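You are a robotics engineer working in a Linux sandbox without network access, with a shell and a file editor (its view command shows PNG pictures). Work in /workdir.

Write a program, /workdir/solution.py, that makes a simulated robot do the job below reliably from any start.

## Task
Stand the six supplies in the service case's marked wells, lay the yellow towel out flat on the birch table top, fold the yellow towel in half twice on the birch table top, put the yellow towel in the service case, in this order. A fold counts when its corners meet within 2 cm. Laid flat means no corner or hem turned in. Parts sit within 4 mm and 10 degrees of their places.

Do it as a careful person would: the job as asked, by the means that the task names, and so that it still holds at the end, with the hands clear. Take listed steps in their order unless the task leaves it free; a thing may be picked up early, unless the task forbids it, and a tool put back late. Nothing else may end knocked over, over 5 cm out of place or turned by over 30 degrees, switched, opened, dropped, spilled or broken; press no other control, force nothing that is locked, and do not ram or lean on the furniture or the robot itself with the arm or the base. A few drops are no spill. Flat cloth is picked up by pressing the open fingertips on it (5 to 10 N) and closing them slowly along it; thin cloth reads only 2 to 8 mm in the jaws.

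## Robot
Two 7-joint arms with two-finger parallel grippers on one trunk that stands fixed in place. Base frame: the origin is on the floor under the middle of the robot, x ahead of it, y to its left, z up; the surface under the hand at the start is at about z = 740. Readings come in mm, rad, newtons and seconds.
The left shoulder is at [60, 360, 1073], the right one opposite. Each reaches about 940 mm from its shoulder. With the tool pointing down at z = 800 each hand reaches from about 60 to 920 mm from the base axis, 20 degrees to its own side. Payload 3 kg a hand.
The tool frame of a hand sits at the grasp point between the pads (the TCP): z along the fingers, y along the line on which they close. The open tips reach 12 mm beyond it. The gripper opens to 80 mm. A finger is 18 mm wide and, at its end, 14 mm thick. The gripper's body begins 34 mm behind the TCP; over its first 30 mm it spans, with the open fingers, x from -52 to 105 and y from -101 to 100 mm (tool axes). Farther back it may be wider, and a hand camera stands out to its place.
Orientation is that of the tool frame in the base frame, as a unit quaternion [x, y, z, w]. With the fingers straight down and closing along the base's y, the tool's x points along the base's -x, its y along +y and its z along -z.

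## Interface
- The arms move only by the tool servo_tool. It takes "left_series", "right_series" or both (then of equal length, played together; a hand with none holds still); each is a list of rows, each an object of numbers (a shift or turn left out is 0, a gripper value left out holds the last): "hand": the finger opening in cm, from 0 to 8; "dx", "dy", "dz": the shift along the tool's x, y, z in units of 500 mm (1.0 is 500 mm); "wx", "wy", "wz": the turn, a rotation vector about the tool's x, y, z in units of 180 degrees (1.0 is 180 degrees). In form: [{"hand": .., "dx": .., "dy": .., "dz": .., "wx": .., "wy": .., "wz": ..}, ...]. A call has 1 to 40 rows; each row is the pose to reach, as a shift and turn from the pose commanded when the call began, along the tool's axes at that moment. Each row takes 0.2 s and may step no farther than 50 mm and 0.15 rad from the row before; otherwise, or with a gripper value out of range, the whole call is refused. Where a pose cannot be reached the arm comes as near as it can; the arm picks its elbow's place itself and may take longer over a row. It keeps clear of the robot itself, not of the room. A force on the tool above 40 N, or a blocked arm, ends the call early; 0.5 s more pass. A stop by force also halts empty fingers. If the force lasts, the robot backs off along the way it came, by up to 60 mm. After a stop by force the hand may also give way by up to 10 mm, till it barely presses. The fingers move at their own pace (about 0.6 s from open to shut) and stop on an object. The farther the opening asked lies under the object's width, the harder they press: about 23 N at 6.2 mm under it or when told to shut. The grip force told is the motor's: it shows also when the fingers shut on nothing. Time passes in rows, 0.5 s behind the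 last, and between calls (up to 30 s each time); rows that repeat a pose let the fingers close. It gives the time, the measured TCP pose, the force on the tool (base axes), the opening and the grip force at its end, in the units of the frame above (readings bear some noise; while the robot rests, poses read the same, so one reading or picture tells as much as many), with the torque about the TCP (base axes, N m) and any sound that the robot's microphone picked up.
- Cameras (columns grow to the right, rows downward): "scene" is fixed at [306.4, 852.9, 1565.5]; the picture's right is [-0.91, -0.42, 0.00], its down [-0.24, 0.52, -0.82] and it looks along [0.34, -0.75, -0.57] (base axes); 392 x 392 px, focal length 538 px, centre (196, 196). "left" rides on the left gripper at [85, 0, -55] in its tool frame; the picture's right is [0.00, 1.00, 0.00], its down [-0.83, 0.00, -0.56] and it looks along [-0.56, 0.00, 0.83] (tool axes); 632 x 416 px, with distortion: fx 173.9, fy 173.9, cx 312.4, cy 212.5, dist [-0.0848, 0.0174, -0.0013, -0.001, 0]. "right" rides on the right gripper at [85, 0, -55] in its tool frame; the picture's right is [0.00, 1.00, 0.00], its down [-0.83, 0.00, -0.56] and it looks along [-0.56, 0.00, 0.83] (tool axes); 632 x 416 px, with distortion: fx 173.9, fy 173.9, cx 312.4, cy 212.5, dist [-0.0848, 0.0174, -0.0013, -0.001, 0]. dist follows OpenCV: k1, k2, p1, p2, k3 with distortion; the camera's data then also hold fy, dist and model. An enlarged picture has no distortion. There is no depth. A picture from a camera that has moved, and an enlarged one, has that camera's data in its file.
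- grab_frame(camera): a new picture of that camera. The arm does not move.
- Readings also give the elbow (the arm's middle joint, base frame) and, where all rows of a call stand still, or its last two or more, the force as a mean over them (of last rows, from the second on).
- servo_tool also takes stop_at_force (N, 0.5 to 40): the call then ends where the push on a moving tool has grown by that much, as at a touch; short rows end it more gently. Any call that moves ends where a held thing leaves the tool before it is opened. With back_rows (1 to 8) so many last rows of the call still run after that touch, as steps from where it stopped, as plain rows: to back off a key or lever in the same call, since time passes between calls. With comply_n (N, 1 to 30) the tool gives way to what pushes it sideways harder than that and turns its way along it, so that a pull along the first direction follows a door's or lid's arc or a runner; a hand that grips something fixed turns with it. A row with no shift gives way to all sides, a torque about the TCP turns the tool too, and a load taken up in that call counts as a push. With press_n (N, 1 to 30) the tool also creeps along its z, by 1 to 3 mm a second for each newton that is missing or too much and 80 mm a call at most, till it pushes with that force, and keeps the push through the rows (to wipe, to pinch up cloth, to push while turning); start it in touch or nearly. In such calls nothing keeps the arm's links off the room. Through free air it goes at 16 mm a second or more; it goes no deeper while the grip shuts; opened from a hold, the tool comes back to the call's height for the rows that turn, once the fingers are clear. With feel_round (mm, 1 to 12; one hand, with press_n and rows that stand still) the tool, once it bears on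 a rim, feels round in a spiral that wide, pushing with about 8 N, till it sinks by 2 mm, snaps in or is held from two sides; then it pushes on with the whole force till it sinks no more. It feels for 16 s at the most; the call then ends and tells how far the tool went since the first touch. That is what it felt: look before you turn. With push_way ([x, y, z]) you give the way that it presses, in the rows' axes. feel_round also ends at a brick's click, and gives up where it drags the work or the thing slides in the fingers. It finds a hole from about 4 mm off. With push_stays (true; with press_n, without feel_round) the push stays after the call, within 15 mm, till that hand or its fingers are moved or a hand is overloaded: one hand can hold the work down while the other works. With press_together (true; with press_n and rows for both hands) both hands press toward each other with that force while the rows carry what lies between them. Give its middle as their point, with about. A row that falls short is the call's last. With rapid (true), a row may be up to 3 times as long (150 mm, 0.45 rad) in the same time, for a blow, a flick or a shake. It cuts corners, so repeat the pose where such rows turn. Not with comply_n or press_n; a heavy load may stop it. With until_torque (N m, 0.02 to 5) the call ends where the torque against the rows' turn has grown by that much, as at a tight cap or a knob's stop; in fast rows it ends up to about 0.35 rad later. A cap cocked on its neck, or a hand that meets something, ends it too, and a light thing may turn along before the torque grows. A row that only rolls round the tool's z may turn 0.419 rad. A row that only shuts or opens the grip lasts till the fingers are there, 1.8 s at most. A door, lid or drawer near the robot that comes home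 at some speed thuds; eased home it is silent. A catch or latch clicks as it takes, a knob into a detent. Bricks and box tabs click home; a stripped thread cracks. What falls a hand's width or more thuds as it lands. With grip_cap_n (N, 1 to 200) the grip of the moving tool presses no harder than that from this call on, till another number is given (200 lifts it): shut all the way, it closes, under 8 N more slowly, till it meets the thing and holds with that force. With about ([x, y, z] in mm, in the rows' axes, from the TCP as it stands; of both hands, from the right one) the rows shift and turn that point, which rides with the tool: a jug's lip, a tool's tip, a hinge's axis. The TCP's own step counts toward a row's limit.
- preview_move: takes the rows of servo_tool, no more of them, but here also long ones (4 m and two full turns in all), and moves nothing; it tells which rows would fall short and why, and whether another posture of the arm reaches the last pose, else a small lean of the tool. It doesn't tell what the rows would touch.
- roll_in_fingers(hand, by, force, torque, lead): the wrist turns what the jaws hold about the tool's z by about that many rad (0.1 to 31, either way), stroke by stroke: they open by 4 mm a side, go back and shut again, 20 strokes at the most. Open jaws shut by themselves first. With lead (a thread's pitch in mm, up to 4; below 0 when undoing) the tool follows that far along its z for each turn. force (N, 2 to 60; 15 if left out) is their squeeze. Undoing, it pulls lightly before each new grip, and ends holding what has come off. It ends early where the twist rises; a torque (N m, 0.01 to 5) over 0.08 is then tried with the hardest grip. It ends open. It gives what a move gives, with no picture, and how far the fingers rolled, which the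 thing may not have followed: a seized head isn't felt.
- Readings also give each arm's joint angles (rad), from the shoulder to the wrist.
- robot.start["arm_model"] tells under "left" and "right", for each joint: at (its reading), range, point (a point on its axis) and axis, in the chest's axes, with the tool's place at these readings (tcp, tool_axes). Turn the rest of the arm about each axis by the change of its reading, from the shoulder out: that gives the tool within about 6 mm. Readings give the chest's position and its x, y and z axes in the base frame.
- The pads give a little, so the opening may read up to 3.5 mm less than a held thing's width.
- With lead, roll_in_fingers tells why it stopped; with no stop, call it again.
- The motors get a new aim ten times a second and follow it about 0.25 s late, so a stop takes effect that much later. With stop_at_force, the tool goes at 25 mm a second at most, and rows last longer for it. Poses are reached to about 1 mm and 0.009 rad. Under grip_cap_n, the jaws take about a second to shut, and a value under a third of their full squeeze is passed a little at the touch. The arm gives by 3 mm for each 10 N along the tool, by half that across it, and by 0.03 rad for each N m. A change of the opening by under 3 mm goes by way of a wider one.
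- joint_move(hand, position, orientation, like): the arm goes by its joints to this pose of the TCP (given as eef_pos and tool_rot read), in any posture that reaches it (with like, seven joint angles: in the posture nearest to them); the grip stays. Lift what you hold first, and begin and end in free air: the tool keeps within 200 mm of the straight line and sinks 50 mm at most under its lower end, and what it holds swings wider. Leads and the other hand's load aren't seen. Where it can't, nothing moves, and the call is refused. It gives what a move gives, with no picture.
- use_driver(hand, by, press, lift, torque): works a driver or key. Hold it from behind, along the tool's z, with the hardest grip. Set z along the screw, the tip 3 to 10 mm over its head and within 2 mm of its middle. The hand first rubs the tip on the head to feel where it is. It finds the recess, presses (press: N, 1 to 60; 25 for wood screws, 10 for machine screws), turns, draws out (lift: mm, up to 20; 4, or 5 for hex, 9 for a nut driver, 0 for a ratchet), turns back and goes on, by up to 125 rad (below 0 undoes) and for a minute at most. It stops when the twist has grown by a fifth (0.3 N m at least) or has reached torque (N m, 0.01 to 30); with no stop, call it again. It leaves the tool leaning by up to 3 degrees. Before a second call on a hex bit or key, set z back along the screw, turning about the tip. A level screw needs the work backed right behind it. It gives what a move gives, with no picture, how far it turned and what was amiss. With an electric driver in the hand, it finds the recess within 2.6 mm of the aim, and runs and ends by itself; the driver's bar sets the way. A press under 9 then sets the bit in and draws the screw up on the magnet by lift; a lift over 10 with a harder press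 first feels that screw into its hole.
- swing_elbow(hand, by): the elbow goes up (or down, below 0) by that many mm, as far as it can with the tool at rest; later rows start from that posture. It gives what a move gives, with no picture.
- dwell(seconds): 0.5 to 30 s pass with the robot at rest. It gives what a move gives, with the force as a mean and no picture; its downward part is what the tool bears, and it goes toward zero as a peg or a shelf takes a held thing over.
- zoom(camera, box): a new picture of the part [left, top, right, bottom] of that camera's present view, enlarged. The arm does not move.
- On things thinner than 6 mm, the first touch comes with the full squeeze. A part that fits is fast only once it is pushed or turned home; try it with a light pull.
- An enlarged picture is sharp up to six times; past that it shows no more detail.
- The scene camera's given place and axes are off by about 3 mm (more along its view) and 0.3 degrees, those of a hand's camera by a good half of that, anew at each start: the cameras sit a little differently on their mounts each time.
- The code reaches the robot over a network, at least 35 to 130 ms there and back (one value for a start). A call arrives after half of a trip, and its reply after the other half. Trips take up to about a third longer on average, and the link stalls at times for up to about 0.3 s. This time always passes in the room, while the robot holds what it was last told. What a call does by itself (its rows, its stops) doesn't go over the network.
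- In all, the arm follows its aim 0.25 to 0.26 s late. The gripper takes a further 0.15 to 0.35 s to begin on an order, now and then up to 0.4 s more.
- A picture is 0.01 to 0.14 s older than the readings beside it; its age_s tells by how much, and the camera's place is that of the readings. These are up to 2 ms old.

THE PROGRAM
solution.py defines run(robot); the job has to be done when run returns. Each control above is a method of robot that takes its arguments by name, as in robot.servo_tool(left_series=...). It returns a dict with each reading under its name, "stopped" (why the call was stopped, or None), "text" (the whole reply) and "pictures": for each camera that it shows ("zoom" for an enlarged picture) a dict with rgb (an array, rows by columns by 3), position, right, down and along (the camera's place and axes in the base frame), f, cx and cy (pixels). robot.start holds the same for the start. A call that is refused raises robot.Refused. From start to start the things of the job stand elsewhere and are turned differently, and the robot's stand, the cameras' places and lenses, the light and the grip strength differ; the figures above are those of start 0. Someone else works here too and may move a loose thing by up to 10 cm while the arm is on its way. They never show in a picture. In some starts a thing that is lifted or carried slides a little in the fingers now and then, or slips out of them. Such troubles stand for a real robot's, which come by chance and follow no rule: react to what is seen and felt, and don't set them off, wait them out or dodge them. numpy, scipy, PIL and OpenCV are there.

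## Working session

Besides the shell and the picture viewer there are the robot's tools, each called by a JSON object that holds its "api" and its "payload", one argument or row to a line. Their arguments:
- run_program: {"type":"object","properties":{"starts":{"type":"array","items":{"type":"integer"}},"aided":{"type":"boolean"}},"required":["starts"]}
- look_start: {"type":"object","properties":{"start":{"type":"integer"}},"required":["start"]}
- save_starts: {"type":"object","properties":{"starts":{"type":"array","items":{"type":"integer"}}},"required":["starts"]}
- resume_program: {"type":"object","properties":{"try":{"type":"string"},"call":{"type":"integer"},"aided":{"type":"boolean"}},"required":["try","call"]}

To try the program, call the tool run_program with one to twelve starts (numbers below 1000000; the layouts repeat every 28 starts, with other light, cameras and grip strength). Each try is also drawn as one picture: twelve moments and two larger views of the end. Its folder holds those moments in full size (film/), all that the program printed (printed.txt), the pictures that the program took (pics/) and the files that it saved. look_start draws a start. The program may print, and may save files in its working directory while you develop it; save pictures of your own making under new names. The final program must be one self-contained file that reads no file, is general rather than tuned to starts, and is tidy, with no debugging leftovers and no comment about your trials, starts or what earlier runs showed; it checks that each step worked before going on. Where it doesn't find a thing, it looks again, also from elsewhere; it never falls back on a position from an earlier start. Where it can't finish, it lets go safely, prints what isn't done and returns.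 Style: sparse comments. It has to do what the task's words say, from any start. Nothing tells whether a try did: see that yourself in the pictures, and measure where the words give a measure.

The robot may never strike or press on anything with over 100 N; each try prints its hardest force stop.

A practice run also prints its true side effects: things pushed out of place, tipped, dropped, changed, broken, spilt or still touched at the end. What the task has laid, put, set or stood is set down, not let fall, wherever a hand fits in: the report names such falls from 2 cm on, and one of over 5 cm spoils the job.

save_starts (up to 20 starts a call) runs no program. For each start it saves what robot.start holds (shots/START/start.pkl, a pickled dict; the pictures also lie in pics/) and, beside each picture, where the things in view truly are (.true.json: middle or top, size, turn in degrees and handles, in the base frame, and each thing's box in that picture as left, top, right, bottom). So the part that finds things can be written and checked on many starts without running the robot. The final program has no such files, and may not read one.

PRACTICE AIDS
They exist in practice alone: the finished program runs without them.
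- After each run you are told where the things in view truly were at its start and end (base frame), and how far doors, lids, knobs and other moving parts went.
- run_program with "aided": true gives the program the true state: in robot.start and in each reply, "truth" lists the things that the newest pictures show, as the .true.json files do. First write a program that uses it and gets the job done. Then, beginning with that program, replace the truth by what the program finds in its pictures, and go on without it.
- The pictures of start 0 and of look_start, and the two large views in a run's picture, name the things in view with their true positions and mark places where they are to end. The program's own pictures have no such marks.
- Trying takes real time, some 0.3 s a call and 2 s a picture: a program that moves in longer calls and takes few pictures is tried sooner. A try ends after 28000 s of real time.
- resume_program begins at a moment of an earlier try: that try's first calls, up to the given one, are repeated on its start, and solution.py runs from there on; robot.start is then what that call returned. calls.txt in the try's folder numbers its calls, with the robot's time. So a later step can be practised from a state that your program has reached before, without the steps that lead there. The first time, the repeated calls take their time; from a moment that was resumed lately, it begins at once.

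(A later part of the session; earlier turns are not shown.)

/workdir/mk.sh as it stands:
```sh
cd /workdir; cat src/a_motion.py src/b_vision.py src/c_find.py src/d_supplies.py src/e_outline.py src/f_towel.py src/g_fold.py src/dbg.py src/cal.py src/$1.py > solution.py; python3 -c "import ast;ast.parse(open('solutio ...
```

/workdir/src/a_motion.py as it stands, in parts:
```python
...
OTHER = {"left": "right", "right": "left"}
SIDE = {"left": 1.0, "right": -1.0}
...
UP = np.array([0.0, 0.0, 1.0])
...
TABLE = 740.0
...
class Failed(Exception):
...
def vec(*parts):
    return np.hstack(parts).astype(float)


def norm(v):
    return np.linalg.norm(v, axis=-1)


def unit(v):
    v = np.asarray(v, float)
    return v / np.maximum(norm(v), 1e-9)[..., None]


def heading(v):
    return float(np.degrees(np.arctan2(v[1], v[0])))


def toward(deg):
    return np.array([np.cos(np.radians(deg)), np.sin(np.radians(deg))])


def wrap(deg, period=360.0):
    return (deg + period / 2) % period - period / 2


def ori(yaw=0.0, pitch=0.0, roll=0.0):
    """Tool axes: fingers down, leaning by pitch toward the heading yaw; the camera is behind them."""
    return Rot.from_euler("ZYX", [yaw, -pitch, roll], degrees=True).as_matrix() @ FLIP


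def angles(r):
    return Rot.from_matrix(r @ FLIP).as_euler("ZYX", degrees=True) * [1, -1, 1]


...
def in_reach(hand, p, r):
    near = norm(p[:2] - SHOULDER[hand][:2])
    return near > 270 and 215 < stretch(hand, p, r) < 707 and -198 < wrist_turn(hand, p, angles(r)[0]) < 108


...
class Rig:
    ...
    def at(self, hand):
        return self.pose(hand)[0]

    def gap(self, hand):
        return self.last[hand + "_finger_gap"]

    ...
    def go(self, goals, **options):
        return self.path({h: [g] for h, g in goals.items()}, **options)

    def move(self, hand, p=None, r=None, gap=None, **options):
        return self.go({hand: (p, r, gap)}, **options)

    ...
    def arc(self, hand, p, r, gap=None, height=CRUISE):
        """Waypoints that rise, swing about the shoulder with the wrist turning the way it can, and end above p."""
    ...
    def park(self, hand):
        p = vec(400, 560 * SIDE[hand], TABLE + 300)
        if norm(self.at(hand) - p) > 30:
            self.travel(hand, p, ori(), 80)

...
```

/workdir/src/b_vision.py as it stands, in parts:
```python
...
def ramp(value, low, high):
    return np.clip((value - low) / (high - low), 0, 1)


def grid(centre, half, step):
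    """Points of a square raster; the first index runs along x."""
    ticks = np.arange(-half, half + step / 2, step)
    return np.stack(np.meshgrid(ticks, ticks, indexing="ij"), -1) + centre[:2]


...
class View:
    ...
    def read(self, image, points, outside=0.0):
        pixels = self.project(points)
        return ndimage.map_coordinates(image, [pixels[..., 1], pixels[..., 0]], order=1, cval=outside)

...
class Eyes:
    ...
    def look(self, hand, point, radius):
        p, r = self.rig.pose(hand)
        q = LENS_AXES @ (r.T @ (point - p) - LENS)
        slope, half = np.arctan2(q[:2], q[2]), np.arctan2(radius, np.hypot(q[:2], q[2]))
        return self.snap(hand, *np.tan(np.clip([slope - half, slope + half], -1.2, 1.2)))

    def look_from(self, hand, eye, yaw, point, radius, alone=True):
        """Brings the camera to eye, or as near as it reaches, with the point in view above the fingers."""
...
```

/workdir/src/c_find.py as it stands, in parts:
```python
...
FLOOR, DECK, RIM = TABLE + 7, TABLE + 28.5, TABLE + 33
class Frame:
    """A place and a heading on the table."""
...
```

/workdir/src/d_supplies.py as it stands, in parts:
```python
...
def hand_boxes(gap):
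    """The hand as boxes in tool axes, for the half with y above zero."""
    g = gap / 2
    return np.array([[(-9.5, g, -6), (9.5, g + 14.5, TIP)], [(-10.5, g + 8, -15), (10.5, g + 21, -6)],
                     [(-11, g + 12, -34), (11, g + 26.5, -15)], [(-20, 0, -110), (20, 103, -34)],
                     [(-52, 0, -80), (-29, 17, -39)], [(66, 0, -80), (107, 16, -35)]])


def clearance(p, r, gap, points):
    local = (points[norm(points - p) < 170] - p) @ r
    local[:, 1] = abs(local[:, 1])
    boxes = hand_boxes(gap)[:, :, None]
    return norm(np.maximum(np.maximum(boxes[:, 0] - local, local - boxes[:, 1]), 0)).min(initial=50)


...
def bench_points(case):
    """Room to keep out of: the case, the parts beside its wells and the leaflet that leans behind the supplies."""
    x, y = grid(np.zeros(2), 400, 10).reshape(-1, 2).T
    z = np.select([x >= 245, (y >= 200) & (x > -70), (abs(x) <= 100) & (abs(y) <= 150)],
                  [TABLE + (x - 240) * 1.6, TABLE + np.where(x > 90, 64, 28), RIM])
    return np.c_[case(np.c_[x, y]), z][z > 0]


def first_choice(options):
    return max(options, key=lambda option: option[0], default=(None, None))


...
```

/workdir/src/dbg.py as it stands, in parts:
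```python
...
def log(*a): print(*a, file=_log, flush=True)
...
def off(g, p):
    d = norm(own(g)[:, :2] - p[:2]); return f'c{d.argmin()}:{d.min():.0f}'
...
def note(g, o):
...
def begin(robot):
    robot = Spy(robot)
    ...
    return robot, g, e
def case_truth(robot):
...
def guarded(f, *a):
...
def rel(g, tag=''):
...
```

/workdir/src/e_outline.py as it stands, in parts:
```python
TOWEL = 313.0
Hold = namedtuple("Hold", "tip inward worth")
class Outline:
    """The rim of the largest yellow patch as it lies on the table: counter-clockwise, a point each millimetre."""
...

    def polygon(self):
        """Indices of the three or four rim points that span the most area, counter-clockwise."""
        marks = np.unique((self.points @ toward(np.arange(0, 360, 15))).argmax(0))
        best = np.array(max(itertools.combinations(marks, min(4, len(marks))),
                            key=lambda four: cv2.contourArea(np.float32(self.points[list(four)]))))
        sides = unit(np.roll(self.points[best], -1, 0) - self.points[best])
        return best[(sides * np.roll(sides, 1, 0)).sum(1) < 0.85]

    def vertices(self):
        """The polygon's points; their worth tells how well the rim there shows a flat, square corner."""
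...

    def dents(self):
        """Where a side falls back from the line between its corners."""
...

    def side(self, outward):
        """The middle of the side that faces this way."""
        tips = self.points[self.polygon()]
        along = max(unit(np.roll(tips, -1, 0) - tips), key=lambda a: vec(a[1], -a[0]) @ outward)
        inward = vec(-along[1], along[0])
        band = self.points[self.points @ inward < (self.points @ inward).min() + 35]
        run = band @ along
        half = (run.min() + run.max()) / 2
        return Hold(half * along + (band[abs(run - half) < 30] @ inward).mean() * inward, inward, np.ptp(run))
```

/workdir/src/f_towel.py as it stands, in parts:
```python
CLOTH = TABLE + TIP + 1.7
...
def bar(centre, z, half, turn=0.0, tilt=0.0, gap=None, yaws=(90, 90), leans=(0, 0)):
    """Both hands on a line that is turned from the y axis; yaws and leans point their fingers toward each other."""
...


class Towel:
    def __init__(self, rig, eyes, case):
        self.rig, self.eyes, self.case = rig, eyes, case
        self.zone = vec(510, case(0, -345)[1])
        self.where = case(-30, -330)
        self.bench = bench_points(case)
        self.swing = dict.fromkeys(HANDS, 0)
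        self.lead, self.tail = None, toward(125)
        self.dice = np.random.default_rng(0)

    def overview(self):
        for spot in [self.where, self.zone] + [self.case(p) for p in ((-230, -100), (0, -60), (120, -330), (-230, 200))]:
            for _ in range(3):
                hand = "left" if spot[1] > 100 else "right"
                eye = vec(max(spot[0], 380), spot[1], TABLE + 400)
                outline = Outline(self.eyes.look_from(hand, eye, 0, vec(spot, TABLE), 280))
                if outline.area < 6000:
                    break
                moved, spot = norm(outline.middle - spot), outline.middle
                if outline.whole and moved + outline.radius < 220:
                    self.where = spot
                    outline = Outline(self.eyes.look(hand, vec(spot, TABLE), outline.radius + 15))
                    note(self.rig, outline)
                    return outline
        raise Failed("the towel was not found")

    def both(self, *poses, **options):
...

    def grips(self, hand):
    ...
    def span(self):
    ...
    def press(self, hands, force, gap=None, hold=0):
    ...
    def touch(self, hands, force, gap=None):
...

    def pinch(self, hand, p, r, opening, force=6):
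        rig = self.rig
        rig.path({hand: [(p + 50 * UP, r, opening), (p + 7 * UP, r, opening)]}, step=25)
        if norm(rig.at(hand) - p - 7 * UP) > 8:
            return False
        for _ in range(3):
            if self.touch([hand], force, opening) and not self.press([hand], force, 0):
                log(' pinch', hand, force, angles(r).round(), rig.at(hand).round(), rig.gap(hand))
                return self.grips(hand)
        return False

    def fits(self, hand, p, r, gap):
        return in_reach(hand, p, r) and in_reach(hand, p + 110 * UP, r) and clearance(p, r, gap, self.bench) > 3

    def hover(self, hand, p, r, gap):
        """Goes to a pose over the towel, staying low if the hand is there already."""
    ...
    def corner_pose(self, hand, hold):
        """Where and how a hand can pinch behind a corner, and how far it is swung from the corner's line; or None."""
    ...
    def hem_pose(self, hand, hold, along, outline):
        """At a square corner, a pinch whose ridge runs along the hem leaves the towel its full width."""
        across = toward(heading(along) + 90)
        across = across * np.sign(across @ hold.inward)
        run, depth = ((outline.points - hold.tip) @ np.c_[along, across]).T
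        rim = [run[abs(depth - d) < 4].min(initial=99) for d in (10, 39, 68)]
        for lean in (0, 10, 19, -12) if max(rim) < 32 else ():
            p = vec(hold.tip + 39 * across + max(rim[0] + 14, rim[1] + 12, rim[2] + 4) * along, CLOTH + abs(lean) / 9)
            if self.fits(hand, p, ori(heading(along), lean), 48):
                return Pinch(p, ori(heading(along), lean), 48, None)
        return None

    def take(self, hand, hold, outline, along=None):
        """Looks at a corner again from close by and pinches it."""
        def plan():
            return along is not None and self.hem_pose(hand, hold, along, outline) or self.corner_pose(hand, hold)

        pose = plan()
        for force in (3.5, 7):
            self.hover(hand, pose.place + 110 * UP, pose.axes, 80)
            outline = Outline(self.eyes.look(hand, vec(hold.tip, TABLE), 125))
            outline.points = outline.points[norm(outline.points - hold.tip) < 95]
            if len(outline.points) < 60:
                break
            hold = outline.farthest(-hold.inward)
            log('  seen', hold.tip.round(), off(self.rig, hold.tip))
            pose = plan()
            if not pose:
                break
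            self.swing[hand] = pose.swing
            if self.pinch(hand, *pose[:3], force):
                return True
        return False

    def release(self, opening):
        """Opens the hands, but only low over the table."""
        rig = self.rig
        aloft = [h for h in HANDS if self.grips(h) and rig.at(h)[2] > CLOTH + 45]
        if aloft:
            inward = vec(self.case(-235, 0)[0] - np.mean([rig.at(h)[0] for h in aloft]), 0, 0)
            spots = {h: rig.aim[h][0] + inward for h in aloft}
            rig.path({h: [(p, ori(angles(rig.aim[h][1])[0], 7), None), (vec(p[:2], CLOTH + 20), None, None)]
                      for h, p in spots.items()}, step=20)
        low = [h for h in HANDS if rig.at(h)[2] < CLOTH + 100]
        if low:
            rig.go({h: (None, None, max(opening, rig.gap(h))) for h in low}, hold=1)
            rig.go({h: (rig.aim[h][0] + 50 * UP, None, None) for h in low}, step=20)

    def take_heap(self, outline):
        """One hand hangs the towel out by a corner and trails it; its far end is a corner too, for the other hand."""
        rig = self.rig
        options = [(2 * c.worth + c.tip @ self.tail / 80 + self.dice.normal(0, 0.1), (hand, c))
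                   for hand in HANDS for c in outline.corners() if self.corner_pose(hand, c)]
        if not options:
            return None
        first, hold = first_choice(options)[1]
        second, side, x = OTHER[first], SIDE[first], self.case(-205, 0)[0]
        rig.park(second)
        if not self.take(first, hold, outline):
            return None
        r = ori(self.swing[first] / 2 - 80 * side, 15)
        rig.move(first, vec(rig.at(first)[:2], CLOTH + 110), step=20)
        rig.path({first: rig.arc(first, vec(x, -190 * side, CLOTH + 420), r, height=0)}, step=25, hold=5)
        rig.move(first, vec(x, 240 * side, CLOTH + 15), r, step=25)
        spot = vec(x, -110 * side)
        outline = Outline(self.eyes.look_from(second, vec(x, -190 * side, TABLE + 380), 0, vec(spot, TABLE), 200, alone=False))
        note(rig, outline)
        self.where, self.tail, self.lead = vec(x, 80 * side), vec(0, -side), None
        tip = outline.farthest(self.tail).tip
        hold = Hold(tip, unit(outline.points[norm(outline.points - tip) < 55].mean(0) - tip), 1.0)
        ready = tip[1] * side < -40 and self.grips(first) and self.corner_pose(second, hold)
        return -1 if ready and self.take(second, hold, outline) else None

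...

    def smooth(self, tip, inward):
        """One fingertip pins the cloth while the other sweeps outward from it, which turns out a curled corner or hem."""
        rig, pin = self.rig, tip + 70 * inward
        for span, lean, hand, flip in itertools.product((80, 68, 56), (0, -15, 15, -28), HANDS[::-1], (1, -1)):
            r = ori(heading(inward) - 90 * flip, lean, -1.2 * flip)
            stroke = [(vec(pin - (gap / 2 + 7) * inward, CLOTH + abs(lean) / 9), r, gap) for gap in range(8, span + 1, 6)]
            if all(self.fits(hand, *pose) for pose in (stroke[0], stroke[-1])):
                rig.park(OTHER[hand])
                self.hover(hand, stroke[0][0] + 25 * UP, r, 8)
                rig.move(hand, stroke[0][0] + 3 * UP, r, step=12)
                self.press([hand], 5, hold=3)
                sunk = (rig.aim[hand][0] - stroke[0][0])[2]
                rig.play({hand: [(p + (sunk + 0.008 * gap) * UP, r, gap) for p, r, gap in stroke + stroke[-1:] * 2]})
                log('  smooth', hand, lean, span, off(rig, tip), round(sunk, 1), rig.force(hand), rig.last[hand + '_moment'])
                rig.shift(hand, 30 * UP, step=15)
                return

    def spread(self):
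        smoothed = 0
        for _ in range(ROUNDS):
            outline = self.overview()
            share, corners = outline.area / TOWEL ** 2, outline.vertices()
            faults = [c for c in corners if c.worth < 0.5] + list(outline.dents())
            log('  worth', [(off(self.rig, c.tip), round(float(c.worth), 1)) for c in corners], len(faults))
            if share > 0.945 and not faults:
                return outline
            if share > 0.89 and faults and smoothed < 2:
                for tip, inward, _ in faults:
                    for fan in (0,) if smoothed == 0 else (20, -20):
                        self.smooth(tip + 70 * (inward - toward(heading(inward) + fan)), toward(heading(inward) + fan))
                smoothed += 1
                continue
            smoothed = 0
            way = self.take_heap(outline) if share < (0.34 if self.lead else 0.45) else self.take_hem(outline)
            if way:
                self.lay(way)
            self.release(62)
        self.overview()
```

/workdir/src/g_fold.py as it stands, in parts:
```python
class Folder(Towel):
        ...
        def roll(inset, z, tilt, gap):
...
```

View /workdir/v/a.png

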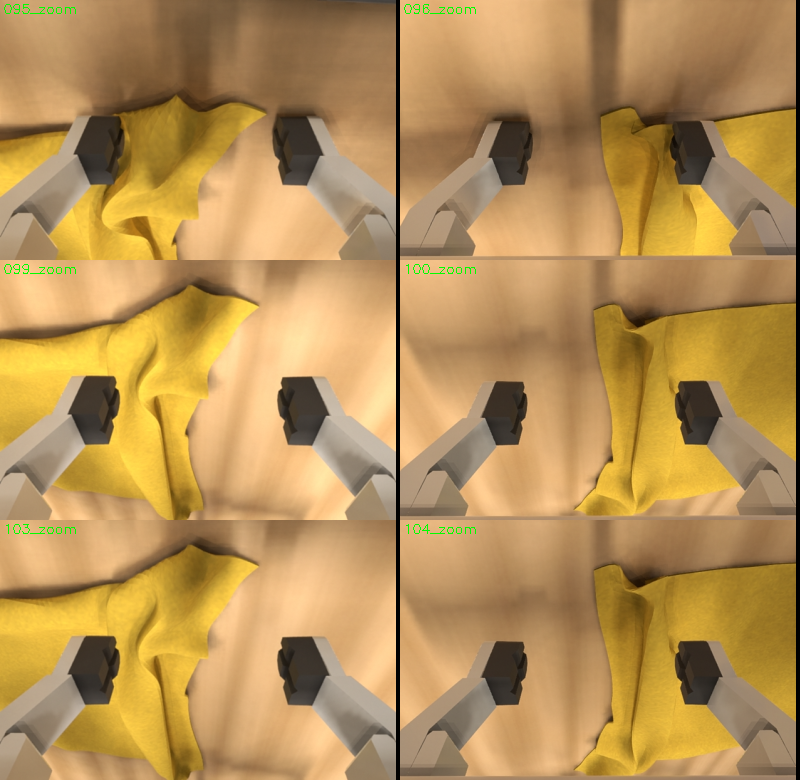

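```bash
cd /workdir
python3 - <<'EOF'
import re
def sub(path, a, b):
    s = open(path).read(); assert s.count(a) == 1, (path, a, s.count(a)); open(path, 'w').write(s.replace(a, b))
def cut(path, a, b, new):
    s = open(path).read(); i = s.index(a); j = s.index(b, i) if b else len(s); open(path, 'w').write(s[:i] + new + s[j:])
open('ed.py', 'w').write('''def sub(path, a, b):
    path = 'src/' + path + '.py'; s = open(path).read(); assert s.count(a) == 1, (path, a, s.count(a)); open(path, 'w').write(s.replace(a, b))
def cut(path, a, b, new):
    path = 'src/' + path + '.py'; s = open(path).read(); i = s.index(a); j = s.index(b, i) if b else len(s); open(path, 'w').write(s[:i] + new + s[j:])
''')
sub('src/a_motion.py', 'near > 270 and', 'near > 200 and')
sub('src/d_supplies.py', "[(-52, 0, -80), (-29, 17, -39)], [(66, 0, -80), (107, 16, -35)]])", "[(-52, 0, -80), (-29, 17, -39)], [(20, 0, -80), (66, 8, -48)], [(66, 0, -80), (107, 16, -35)]])")
cut('src/d_supplies.py', '    x, y = grid(np.zeros(2), 400, 10)', '    return np.c_[case', '''    x, y = grid(vec(0, 5), 400, 10).reshape(-1, 2).T
    inside = (abs(x) <= 100) & (abs(y) <= 145)
    z = np.select([x >= 245, (y >= 195) & (x > -70), inside & (abs(x) < 95) & (abs(y + 45) < 95), inside],
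                  [TABLE + (x - 240) * 1.6, TABLE + np.where(x > 90, 64, 28), FLOOR - 2, RIM])
''')
sub('src/e_outline.py', '''    def polygon(self):''', '''    def hem(self, tip, way):
        """The rim's direction from a corner, on the side that leads most nearly this way."""
        rim = np.roll(self.points, -norm(self.points - tip).argmin(), 0)
        along = max(unit(rim[[55, -55]] - rim[[8, -8]]), key=lambda chord: chord @ way)
        return along if along @ way > 0.8 else way

    def polygon(self):''')
sub('src/e_outline.py', '0.0)\n\n\n    def side', '0.0)\n\n    def side')
F = 'src/f_towel.py'
cut(F, '    def __init__(self, rig, eyes, case):', '    def overview', '''    def __init__(self, rig, eyes, case, obstacles):
        self.rig, self.eyes, self.case, self.obstacles = rig, eyes, case, obstacles
        self.edge, y = case(-375, 0)[0], case(0, -332)[1]
        self.zone = vec(max(492 - 45 * ramp(-y, 290, 390), self.edge + 185), y)
        self.where = case(-30, -330)
        self.swing = dict.fromkeys(HANDS, 0)
        self.tail = toward(125)
        self.tried = []
        self.dice = np.random.default_rng(0)

''')
sub(F, 'clearance(p, r, gap, self.bench)', 'clearance(p, r, gap, self.obstacles)')
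sub(F, 'for lean in (0, 10, 19, -12) if', 'for lean in (0, 10, 19, -12, -24) if')
cut(F, '    def take(self', '    def release', '''    def take(self, hand, hold, outline, along=None):
        """Looks at a corner again from close by and pinches it."""
        def plan():
            return (along is not None and self.hem_pose(hand, hold, outline.hem(hold.tip, along), outline)
                    or self.corner_pose(hand, hold))

        pose = plan()
        for force in (4, 7, 10) if pose else ():
            self.hover(hand, pose.place + 110 * UP, pose.axes, 80)
            outline = Outline(self.eyes.look(hand, vec(hold.tip, TABLE), 125))
            outline.points = outline.points[norm(outline.points - hold.tip) < 95]
            if len(outline.points) < 60:
                break
            hold = outline.farthest(-hold.inward)
            log('  seen', hold.tip.round(), off(self.rig, hold.tip))
            pose = plan() if force < 10 else self.corner_pose(hand, hold)
            if not pose or not self.descend(hand, *pose[:3]):
                break
            self.swing[hand] = pose.swing
            if self.pinch([hand], pose.opening, force):
                return True
        return False

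''')
cut(F, '    def pinch(self', '    def fits', '''    def descend(self, hand, p, r, opening):
        self.rig.path({hand: [(p + 50 * UP, r, opening), (p + 7 * UP, r, opening)]}, step=25)
        return norm(self.rig.at(hand) - p - 7 * UP) < 8

    def pinch(self, hands, opening, force):
        for _ in range(3):
            if self.touch(hands, force, opening) and not self.press(hands, force, 0):
                for h in hands: log(' pinch', h, force, angles(self.rig.aim[h][1]).round(), self.rig.at(h).round(), self.rig.gap(h))
                return all(self.grips(h) for h in hands)
        return False

''')
cut(F, '    def take_heap', '    def smooth', '''    def draw_out(self, outline):
        """One hand hangs the towel out by a corner and trails it; the other takes its far end and is returned."""
        rig, x = self.rig, self.edge + 170
        options = [(2 * c.worth + c.tip @ self.tail / 80 + self.dice.normal(0, 0.15), (hand, c))
                   for hand in HANDS for c in outline.corners() if self.corner_pose(hand, c)]
        if not options:
            raise Failed("the towel lies out of reach")
        first, hold = first_choice(options)[1]
        second, side = OTHER[first], SIDE[first]
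        rig.park(second)
        if not self.take(first, hold, outline):
            self.tail = toward(heading(self.tail) + 110)
            return None
        r = ori(self.swing[first] / 2 - 80 * side, 15)
        rig.move(first, vec(rig.at(first)[:2], CLOTH + 110), step=20)
        rig.path({first: rig.arc(first, vec(x, -190 * side, CLOTH + 420), r, height=0)}, step=25, hold=5)
        rig.move(first, vec(x, 240 * side, CLOTH + 15), r, step=25)
        eye, spot = vec(x, -190 * side, TABLE + 380), vec(x, -110 * side, TABLE)
        outline = Outline(self.eyes.look_from(second, eye, 0, spot, 200, alone=False))
        note(rig, outline)
        self.where, self.tail = vec(x, 80 * side), vec(0, -side)
        hold = outline.point(self.tail)
        ready = self.grips(first) and outline.area > 3000 and hold.tip[1] * side < -40
        return second if ready and self.take(second, hold, outline, toward(heading(hold.inward) + 42 * side)) else None

    def take_heap(self, outline):
        """Held by opposite corners, the towel is trailed as a triangle; one hand then changes over to its tip."""
        rig, keeper = self.rig, self.draw_out(outline)
        if not keeper:
            return None
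        free = OTHER[keeper]
        side = SIDE[free]
        yaws = [125 if self.swing[h] is None else 90 for h in HANDS]
        half = self.tauten(vec(self.edge + 150, 55 * side), 125, 200, yaws)
        if not self.holds():
            return None
        end = min(TOWEL ** 2 / (2 * half + 75), 285) + 35
        course = [(-32, 300, -35), (-32, 125, -35), (110, 105, -25), (end, 85, 0)]
        poses = [bar(vec(self.edge + x, 55 * side), CLOTH + z, half, 0, tilt, yaws=yaws) for x, z, tilt in course]
        if not (self.both(poses[0], step=20, hold=4) and self.both(*poses[1:], step=18)):
            return None
        rest = vec(self.edge + 170, (half + 15) * side, CLOTH + 20)
        rig.path({free: [(rest + [0, 0, z], None, gap) for z, gap in ((65, None), (0, None), (0, 62), (0, 62), (0, 62), (70, 62))]},
                 step=18)
        eye, spot = vec(self.edge + 70, 200 * side, TABLE + 330), vec(self.edge + 110, 55 * side, TABLE)
        outline = Outline(self.eyes.look_from(free, eye, -45 * side, spot, 170, alone=False))
        note(rig, outline)
        self.where, self.tail = vec(self.edge + 170, 55 * side), vec(-1, 0)
        hold = outline.point(unit([-1, -0.25 * side]))
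        ready = self.grips(keeper) and outline.area > 3000
        return -1 if ready and self.take(free, hold, outline, unit(rig.at(keeper)[:2] - hold.tip)) else None

    def best_hem(self, outline):
        """The side that is most like a whole hem, and not one that has just been tried."""
        corners, options = outline.vertices(), []
        for a, b in zip(corners, corners[1:] + corners[:1]):
            length, along = norm(a.tip - b.tip), unit(b.tip - a.tip)
            worth = np.clip([a.worth, b.worth], 0, 0.7).sum() - max(abs(length - TOWEL) - 8, 0) / 40
            for way, holds in ((-1, {"left": a, "right": b}), (1, {"left": b, "right": a})):
                turn = wrap(heading(holds["left"].tip - holds["right"].tip) - 90)
                if -108 < turn < 38 and 215 < length < 340 and all(self.corner_pose(h, holds[h]) for h in HANDS):
                    bonus = 0.5 * (way > 0 if worth > 1.1 else turn < -55) - sum(along @ t > 0.8 for t in self.tried)
                    options.append((worth + bonus + self.dice.normal(0, 0.05), (holds, way, turn, along)))
        log('  options', [(round(float(o[0]), 1), o[1][1], round(o[1][2])) for o in options])
        return first_choice(options)

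    def take_hem(self, outline, holds, way, turn, along):
        log(' hem', way, round(turn), round(norm(holds['left'].tip - holds['right'].tip)))
        first, second = HANDS if turn > 15 else HANDS[::-1]
        self.tried.append(along)
        self.rig.park(second)
        if not self.take(first, holds[first], outline, toward(turn - 90 * SIDE[first])):
            return None
        p, r = self.rig.aim[first]
        if angles(r)[1] < -5:
            for slack in (0, 20, 40, 60):
                pose = p + vec(slack * toward(turn - 90 * SIDE[first]), 8), ori(angles(r)[0])
                if in_reach(first, *pose) and clearance(*pose, 0, self.obstacles) > 3:
                    self.rig.move(first, *pose, step=12)
                    break
        return way if self.take(second, holds[second], outline, toward(turn - 90 * SIDE[second])) else None

    def tauten(self, home, least, most, yaws=(90, 90)):
        """Lifts the towel to hang over home and draws the hands apart till it pulls; gives half their distance."""
        centre, half, turn = self.span()
        half = np.clip(half - 15, least, most - 28)
        self.rig.go({h: (vec(self.rig.at(h)[:2], CLOTH + 85), None, None) for h in HANDS}, step=20)
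        self.both(*[bar(centre + t * (home - centre), CLOTH + 85 + 235 * t ** 1.3, half, (1 - t) * turn, yaws=yaws)
                    for t in (0.3, 0.6, 1)], step=30, hold=3)
        self.both(bar(home, CLOTH + 320, most, yaws=yaws), step=1.5, stop_at_force=3)
        log(' taut', round(2 * self.span()[1]), self.rig.gap('left'), self.rig.gap('right'), list(self.swing.values())); rel(self.rig)
        return max(self.span()[1] - 2, least)

    def lay(self, way):
        """Trails the towel by a taut hem, toward the robot (-1) or in over the table's edge (1)."""
        rig, (middle, y) = self.rig, self.zone
        half = self.tauten(vec(410, y), 88, 158)
        if not self.holds():
            return
        gathered = [h for h in HANDS if self.swing[h] is not None]
        yaws = [90 + ramp(half, 95, 125) * np.clip(40 * way - SIDE[h] * self.swing[h], -55, 55) if h in gathered else 90
                for h in HANDS]

        def pose(x, z, tilt, lean=0):
            return bar(vec(x, y), CLOTH + z, half, 0, tilt, yaws=yaws, leans=(lean, 0))

        def farthest(limit, *rest):
            return next((x for x in np.arange(limit, 400, -5) if all(in_reach(h, *p[:2]) for h, p in pose(x, *rest).items())), 400)

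        if way < 0:
            lean, drop = 22 * ramp(-y, 150, 330), 290 if gathered else 262
            start, end = farthest(self.edge + 540, drop, 35, lean), middle - 117
            course = [(start - 30, 310, 35, lean), (start, drop, 35, lean), (start - 100, drop - 40, 30, lean)]
        else:
            start, end = self.edge - 32, farthest(middle + 117, 0, 0)
            course = [(start, 320, -35), (start, 190, -35), (start + 162, 170, -25)]
        if not (self.both(pose(*course[0]), step=20, hold=4)
                and self.both(*[pose(*c) for c in course[1:]], pose(end - 38 * way, 40, -way), step=16, hold=2)):
            return
        # Backing down lets the strip beyond the ridge trail outward; the open fingers then pull out the slack.
        self.both(pose(end - 46 * way, 22, -way), pose(end - 66 * way, 4, -way), step=6)
        self.touch(HANDS, 4)
        self.touch(HANDS, 4, 50)
        spots = {h: rig.aim[h][0] + [66 * way, SIDE[h] * (15 if h in gathered else 5), 0] for h in HANDS}
        for _ in range(3):
            if not rig.go({h: (vec(p[:2], rig.aim[h][0][2]), None, None) for h, p in spots.items()}, step=6, press_n=3):
                break
        self.where, self.tried = vec(end - 117 * way, y), [vec(0, way)]

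''')
cut(F, '    def spread', None, '''    def spread(self):
        smoothed = 0
        for _ in range(ROUNDS):
            outline = self.overview()
            share, corners = outline.area / TOWEL ** 2, outline.vertices()
            faults = [c for c in corners if c.worth < 0.5] + list(outline.dents())
            log('  worth', [(off(self.rig, c.tip), round(float(c.worth), 1)) for c in corners], len(faults))
            if share > 0.945 and not faults:
                return outline
            if share > 0.89 and faults and smoothed < 1:
                for tip, inward, _ in faults:
                    self.smooth(tip, inward)
                smoothed += 1
                continue
            smoothed = 0
            worth, hem = self.best_hem(outline)
            hopeful = hem and share > 0.45 and worth > (-0.6 if share > 0.7 else 0.6)
            way = self.take_hem(outline, *hem) if hopeful else self.take_heap(outline)
            if way:
                self.lay(way)
            self.release(62)
        self.overview()


''')
sub('src/e_outline.py', '''    def hem(self, tip, way):''', '''    def point(self, outward):
        """The corner that juts out farthest this way."""
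        tip = self.farthest(outward).tip
        return Hold(tip, unit(self.points[norm(self.points - tip) < 55].mean(0) - tip), 1.0)

    def hem(self, tip, way):''')
EOF
cat > src/e11.py <<'EOF'
ROUNDS = 4
def run(robot):
    robot, g, e = begin(robot)
    case = Frame(case_truth(robot), 0)
    T = Towel(g, e, case, bench_points(case))
    guarded(T.spread)
EOF
sh mk.sh e11
```

```text
(no output)
```

{"api": "run_program", "payload": {
  "starts": [0,1,7,8,5,10],
  "aided": true
}}

```text
start 0: the program ran to its end; ended at 447 s after 170 calls; force stops 1, the hardest at 40 N; side effects: none; picture: runs/078_start0/film.png
truly, at the start (base frame, mm): air duster can middle [828.0, 158.0, 789.0], turned -57.0 degrees; screen cleaner bottle middle [848.0, -76.0, 781.0], turned 119.0 degrees; foam swab tube middle [849.0, 237.0, 782.0], turned -38.0 degrees; thermal paste jar middle [776.0, -109.0, 763.0], turned -56.0 degrees; fan oil bottle middle [833.0, -10.0, 773.0], turned 117.0 degrees; solder coil tube middle [869.0, 47.0, 776.0], turned 113.0 degrees; yellow towel middle [671.0, -217.0, 762.0], its own corners [[778.0, -180.0, 751.0], [730.0, -235.0, 741.0], [642.0, -309.0, 751.0], [615.0, -114.0, 741.0]], 19% lying open; birch table top top [711.0, 15.0, 740.0], turned 90.0 degrees; service case top [671.0, 47.0, 747.0], turned 90.0 degrees; tube amplifier chassis middle [691.0, 565.0, 799.0], turned -90.0 degrees; preamp tube middle [699.0, 777.0, 782.0], turned -10.0 degrees; blue t-shirt middle [556.0, -604.0, 781.0], its own corners (two of the hem, then the upper outer ends) [[420.0, -560.0, 742.0], [556.0, -586.0, 741.0], [470.0, -680.0, 743.0], [486.0, -525.0, 741.0]], the middle of its top edge [695.0, -612.0, 749.0],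 13% lying open
truly, at the end (base frame, mm): air duster can middle [828.0, 158.0, 789.0], turned -57.0 degrees; screen cleaner bottle middle [848.0, -76.0, 781.0], turned 119.0 degrees; foam swab tube middle [849.0, 237.0, 782.0], turned -38.0 degrees; thermal paste jar middle [776.0, -109.0, 763.0], turned -56.0 degrees; fan oil bottle middle [833.0, -10.0, 773.0], turned 117.0 degrees; solder coil tube middle [869.0, 47.0, 776.0], turned 113.0 degrees; yellow towel middle [404.0, -186.0, 748.0], its own corners [[355.0, -73.0, 749.0], [332.0, -363.0, 741.0], [564.0, -204.0, 741.0], [444.0, -39.0, 741.0]], 52% lying open; birch table top top [711.0, 15.0, 740.0], turned 90.0 degrees; service case top [671.0, 47.0, 747.0], turned 90.0 degrees; tube amplifier chassis middle [691.0, 565.0, 799.0], turned -90.0 degrees; amplifier knob middle [621.0, 365.0, 749.0], turned -130.0 degrees; amplifier knob middle [621.0, 305.0, 749.0], turned -65.0 degrees; amplifier knob middle [677.0, 365.0, 749.0], turned -30.0 degrees

start 1: the program ran to its end; ended at 345 s after 138 calls; force stops 0; side effects: none; picture: runs/078_start1/film.png
truly, at the start (base frame, mm): air duster can middle [819.0, 12.0, 789.0], turned -53.0 degrees; screen cleaner bottle middle [790.0, -180.0, 781.0], turned 74.0 degrees; foam swab tube middle [765.0, 86.0, 782.0], turned -42.0 degrees; thermal paste jar middle [769.0, -75.0, 763.0], turned 136.0 degrees; fan oil bottle middle [810.0, -236.0, 773.0], turned -70.0 degrees; solder coil tube middle [829.0, -76.0, 776.0], turned -100.0 degrees; yellow towel middle [598.0, -334.0, 763.0], its own corners [[678.0, -277.0, 741.0], [652.0, -369.0, 741.0], [542.0, -382.0, 756.0], [547.0, -207.0, 741.0]], 22% lying open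; birch table top top [661.0, -135.0, 740.0], turned 90.0 degrees; service case top [621.0, -103.0, 747.0], turned 90.0 degrees; service case middle [621.0, -60.0, 756.0], turned -90.0 degrees; amplifier knob middle [571.0, 155.0, 749.0], turned -65.0 degrees; amplifier knob middle [627.0, 155.0, 749.0], turned -110.0 degrees; fuse cap middle [683.0, 155.0, 753.0], turned -90.0 degrees; amplifier knob middle [571.0, 215.0, 749.0], turned -130.0 degrees; tube shield middle [739.0, 155.0, 771.0], turned -90.0 degrees; amplifier knob middle [627.0, 215.0, 749.0], turned -30.0 degrees
truly, at the end (base frame, mm): air duster can middle [819.0, 12.0, 789.0], turned -53.0 degrees; screen cleaner bottle middle [790.0, -180.0, 781.0], turned 74.0 degrees; foam swab tube middle [765.0, 86.0, 782.0], turned -42.0 degrees; thermal paste jar middle [769.0, -75.0, 763.0], turned 136.0 degrees; fan oil bottle middle [810.0, -236.0, 773.0], turned -70.0 degrees; solder coil tube middle [829.0, -76.0, 776.0], turned -100.0 degrees; yellow towel middle [434.0, -123.0, 759.0], its own corners [[446.0, -201.0, 741.0], [380.0, -76.0, 741.0], [419.0, -280.0, 743.0], [400.0, -66.0, 748.0]], 25% lying open; birch table top top [661.0, -135.0, 740.0], turned 90.0 degrees; service case top [621.0, -103.0, 747.0], turned 90.0 degrees; service case middle [621.0, -60.0, 756.0], turned -90.0 degrees; cartridge fuse middle [595.0, 627.0, 760.0], turned 90.0 degrees; preamp tube middle [649.0, 627.0, 782.0], turned -10.0 degrees; pilot bulb middle [595.0, 733.0, 763.0], turned -90.0 degrees; power tube middle [703.0, 627.0, 796.0], turned -125.0 degrees; tube amplifier chassis middle [641.0, 415.0, 799.0], turned -90.0 degrees; preamp tube middle [649.0, 733.0, 782.0], turned -50.0 degrees

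start 7: the program ran to its end; ended at 395 s after 164 calls; force stops 0; side effects: none; picture: runs/078_start7/film.png
truly, at the start (base frame, mm): air duster can middle [803.0, -113.0, 789.0], turned 110.0 degrees; screen cleaner bottle middle [807.0, -342.0, 781.0], turned -40.0 degrees; foam swab tube middle [786.0, -8.0, 782.0], turned -29.0 degrees; thermal paste jar middle [822.0, 79.0, 763.0], turned 66.0 degrees; fan oil bottle middle [796.0, -200.0, 773.0], turned 174.0 degrees; solder coil tube middle [821.0, 32.0, 776.0], turned 80.0 degrees; yellow towel middle [601.0, -370.0, 764.0], its own corners [[705.0, -386.0, 749.0], [642.0, -420.0, 741.0], [539.0, -433.0, 741.0], [595.0, -234.0, 751.0]], 21% lying open; birch table top top [661.0, -135.0, 740.0], turned 90.0 degrees; service case top [621.0, -103.0, 747.0], turned 90.0 degrees; tube shield middle [739.0, 155.0, 771.0], turned -90.0 degrees; service case middle [621.0, -60.0, 756.0], turned -90.0 degrees; fuse cap middle [683.0, 155.0, 753.0], turned -90.0 degrees; tube shield middle [795.0, 155.0, 771.0], turned -90.0 degrees; amplifier knob middle [627.0, 155.0, 749.0], turned -110.0 degrees; amplifier knob middle [571.0, 155.0, 749.0], turned -65.0 degrees; tube shield middle [795.0, 215.0, 771.0], turned -90.0 degrees
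truly, at the end (base frame, mm): air duster can middle [803.0, -113.0, 789.0], turned 110.0 degrees; screen cleaner bottle middle [807.0, -342.0, 781.0], turned -40.0 degrees; foam swab tube middle [786.0, -8.0, 782.0], turned -29.0 degrees; thermal paste jar middle [822.0, 79.0, 763.0], turned 66.0 degrees; fan oil bottle middle [796.0, -200.0, 773.0], turned 174.0 degrees; solder coil tube middle [821.0, 32.0, 776.0], turned 80.0 degrees; yellow towel middle [329.0, -399.0, 753.0], its own corners [[296.0, -251.0, 744.0], [343.0, -396.0, 741.0], [343.0, -573.0, 741.0], [297.0, -291.0, 768.0]], 24% lying open; birch table top top [661.0, -135.0, 740.0], turned 90.0 degrees; service case top [621.0, -103.0, 747.0], turned 90.0 degrees; power tube middle [703.0, 627.0, 796.0], turned -125.0 degrees; tube amplifier chassis middle [641.0, 415.0, 799.0], turned -90.0 degrees; tube block middle [676.0, 680.0, 750.0], turned -90.0 degrees; rectifier tube middle [757.0, 627.0, 792.0], turned -40.0 degrees; blue t-shirt middle [506.0, -754.0, 781.0], its own corners (two of the hem, then the upper outer ends) [[370.0, -710.0, 742.0], [506.0, -736.0, 741.0], [420.0, -830.0, 743.0], [436.0, -675.0, 741.0]], the middle of its top edge [645.0, -762.0, 749.0], 13% lying open

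start 8: the program ran to its end; ended at 377 s after 147 calls; force stops 0; side effects: none; picture: runs/078_start8/film.png
truly, at the start (base frame, mm): air duster can middle [810.0, 54.0, 789.0], turned 121.0 degrees; screen cleaner bottle middle [812.0, -43.0, 781.0], turned -49.0 degrees; foam swab tube middle [795.0, 178.0, 782.0], turned -23.0 degrees; thermal paste jar middle [771.0, -136.0, 763.0], turned 17.0 degrees; fan oil bottle middle [785.0, 131.0, 773.0], turned 80.0 degrees; solder coil tube middle [753.0, 70.0, 776.0], turned 121.0 degrees; yellow towel middle [586.0, -249.0, 760.0], its own corners [[697.0, -229.0, 744.0], [661.0, -278.0, 741.0], [558.0, -337.0, 741.0], [509.0, -128.0, 744.0]], 24% lying open; birch table top top [661.0, -35.0, 740.0], turned 90.0 degrees; service case top [621.0, -3.0, 747.0], turned 90.0 degrees; amplifier knob middle [571.0, 255.0, 749.0], turned -65.0 degrees; amplifier knob middle [627.0, 255.0, 749.0], turned -110.0 degrees; amplifier knob middle [571.0, 315.0, 749.0], turned -130.0 degrees; fuse cap middle [683.0, 255.0, 753.0], turned -90.0 degrees; amplifier knob middle [627.0, 315.0, 749.0], turned -30.0 degrees; tube shield middle [739.0, 255.0, 771.0], turned -90.0 degrees; amplifier knob middle [683.0, 315.0, 749.0], turned -80.0 degrees
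truly, at the end (base frame, mm): air duster can middle [810.0, 54.0, 789.0], turned 121.0 degrees; screen cleaner bottle middle [812.0, -43.0, 781.0], turned -49.0 degrees; foam swab tube middle [795.0, 178.0, 782.0], turned -23.0 degrees; thermal paste jar middle [771.0, -136.0, 763.0], turned 17.0 degrees; fan oil bottle middle [785.0, 131.0, 773.0], turned 80.0 degrees; solder coil tube middle [753.0, 70.0, 776.0], turned 121.0 degrees; yellow towel middle [517.0, -307.0, 743.0], its own corners [[661.0, -449.0, 741.0], [401.0, -475.0, 757.0], [348.0, -171.0, 748.0], [622.0, -138.0, 741.0]], 87% lying open; birch table top top [661.0, -35.0, 740.0], turned 90.0 degrees; service case top [621.0, -3.0, 747.0], turned 90.0 degrees; tube amplifier chassis middle [641.0, 515.0, 799.0], turned -90.0 degrees; cartridge fuse middle [595.0, 727.0, 760.0], turned 90.0 degrees; preamp tube middle [649.0, 727.0, 782.0], turned -10.0 degrees; amplifier knob middle [571.0, 315.0, 749.0], turned -130.0 degrees; power tube middle [703.0, 727.0, 796.0], turned -125.0 degrees; pilot bulb middle [595.0, 833.0, 763.0], turned -90.0 degrees; amplifier knob middle [627.0, 315.0, 749.0], turned -30.0 degrees

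start 5: the program ran to its end; ended at 215 s after 84 calls; force stops 0; side effects: none; picture: runs/078_start5/film.png
truly, at the start (base frame, mm): air duster can middle [768.0, 193.0, 789.0], turned -88.0 degrees; screen cleaner bottle middle [823.0, -56.0, 781.0], turned 99.0 degrees; foam swab tube middle [828.0, 239.0, 782.0], turned -68.0 degrees; thermal paste jar middle [830.0, 113.0, 763.0], turned -44.0 degrees; fan oil bottle middle [823.0, 173.0, 773.0], turned 134.0 degrees; solder coil tube middle [769.0, -114.0, 776.0], turned -102.0 degrees; yellow towel middle [572.0, -147.0, 760.0], its own corners [[691.0, -151.0, 744.0], [638.0, -194.0, 741.0], [530.0, -226.0, 741.0], [559.0, -28.0, 741.0]], 30% lying open; birch table top top [661.0, 65.0, 740.0], turned 90.0 degrees; service case top [621.0, 97.0, 747.0], turned 90.0 degrees; amplifier knob middle [571.0, 355.0, 749.0], turned -65.0 degrees; amplifier knob middle [627.0, 355.0, 749.0], turned -110.0 degrees; amplifier knob middle [571.0, 415.0, 749.0], turned -130.0 degrees; fuse cap middle [683.0, 355.0, 753.0], turned -90.0 degrees; amplifier knob middle [627.0, 415.0, 749.0], turned -30.0 degrees; tube shield middle [739.0, 355.0, 771.0], turned -90.0 degrees; service case middle [621.0, 140.0, 756.0], turned -90.0 degrees
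truly, at the end (base frame, mm): air duster can middle [768.0, 193.0, 789.0], turned -88.0 degrees; screen cleaner bottle middle [823.0, -56.0, 781.0], turned 99.0 degrees; foam swab tube middle [828.0, 239.0, 782.0], turned -68.0 degrees; thermal paste jar middle [830.0, 113.0, 763.0], turned -44.0 degrees; fan oil bottle middle [823.0, 173.0, 773.0], turned 134.0 degrees; solder coil tube middle [769.0, -114.0, 776.0], turned -102.0 degrees; yellow towel middle [508.0, -205.0, 742.0], its own corners [[668.0, -346.0, 741.0], [371.0, -376.0, 750.0], [338.0, -66.0, 743.0], [651.0, -30.0, 741.0]], 98% lying open; birch table top top [661.0, 65.0, 740.0], turned 90.0 degrees; service case top [621.0, 97.0, 747.0], turned 90.0 degrees; tube amplifier chassis middle [641.0, 615.0, 799.0], turned -90.0 degrees; amplifier knob middle [571.0, 415.0, 749.0], turned -130.0 degrees; amplifier knob middle [571.0, 355.0, 749.0], turned -65.0 degrees; amplifier knob middle [627.0, 415.0, 749.0], turned -30.0 degrees; amplifier knob middle [627.0, 355.0, 749.0], turned -110.0 degrees; amplifier knob middle [683.0, 415.0, 749.0], turned -80.0 degrees; cartridge fuse middle [595.0, 827.0, 760.0], turned 90.0 degrees

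start 10: the program ran to its end; ended at 378 s after 144 calls; force stops 0; side effects: none; picture: runs/078_start10/film.png
truly, at the start (base frame, mm): air duster can middle [810.0, 206.0, 789.0], turned -104.0 degrees; screen cleaner bottle middle [814.0, 270.0, 781.0], turned -107.0 degrees; foam swab tube middle [824.0, 341.0, 782.0], turned -33.0 degrees; thermal paste jar middle [803.0, 20.0, 763.0], turned -160.0 degrees; fan oil bottle middle [767.0, 271.0, 773.0], turned 89.0 degrees; solder coil tube middle [827.0, 154.0, 776.0], turned -62.0 degrees; yellow towel middle [619.0, -157.0, 762.0], its own corners [[701.0, -109.0, 749.0], [683.0, -166.0, 741.0], [624.0, -242.0, 748.0], [524.0, -62.0, 741.0]], 19% lying open; birch table top top [661.0, 115.0, 740.0], turned 90.0 degrees; service case top [621.0, 147.0, 747.0], turned 90.0 degrees; amplifier knob middle [571.0, 405.0, 749.0], turned -65.0 degrees; amplifier knob middle [571.0, 465.0, 749.0], turned -130.0 degrees; amplifier knob middle [627.0, 405.0, 749.0], turned -110.0 degrees; amplifier knob middle [627.0, 465.0, 749.0], turned -30.0 degrees; fuse cap middle [683.0, 405.0, 753.0], turned -90.0 degrees; service case middle [621.0, 190.0, 756.0], turned -90.0 degrees; amplifier knob middle [683.0, 465.0, 749.0], turned -80.0 degrees
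truly, at the end (base frame, mm): air duster can middle [810.0, 206.0, 789.0], turned -104.0 degrees; screen cleaner bottle middle [814.0, 270.0, 781.0], turned -107.0 degrees; foam swab tube middle [824.0, 341.0, 782.0], turned -33.0 degrees; thermal paste jar middle [803.0, 20.0, 763.0], turned -160.0 degrees; fan oil bottle middle [767.0, 271.0, 773.0], turned 89.0 degrees; solder coil tube middle [827.0, 154.0, 776.0], turned -62.0 degrees; yellow towel middle [475.0, -143.0, 742.0], its own corners [[631.0, -296.0, 741.0], [623.0, 15.0, 747.0], [324.0, 15.0, 741.0], [333.0, -287.0, 741.0]], 98% lying open; birch table top top [661.0, 115.0, 740.0], turned 90.0 degrees; service case top [621.0, 147.0, 747.0], turned 90.0 degrees; amplifier knob middle [571.0, 465.0, 749.0], turned -130.0 degrees; amplifier knob middle [571.0, 405.0, 749.0], turned -65.0 degrees; tube amplifier chassis middle [641.0, 665.0, 799.0], turned -90.0 degrees; amplifier knob middle [627.0, 465.0, 749.0], turned -30.0 degrees; amplifier knob middle [627.0, 405.0, 749.0], turned -110.0 degrees; amplifier knob middle [683.0, 465.0, 749.0], turned -80.0 degrees; fuse cap middle [683.0, 405.0, 753.0], turned -90.0 degrees
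```

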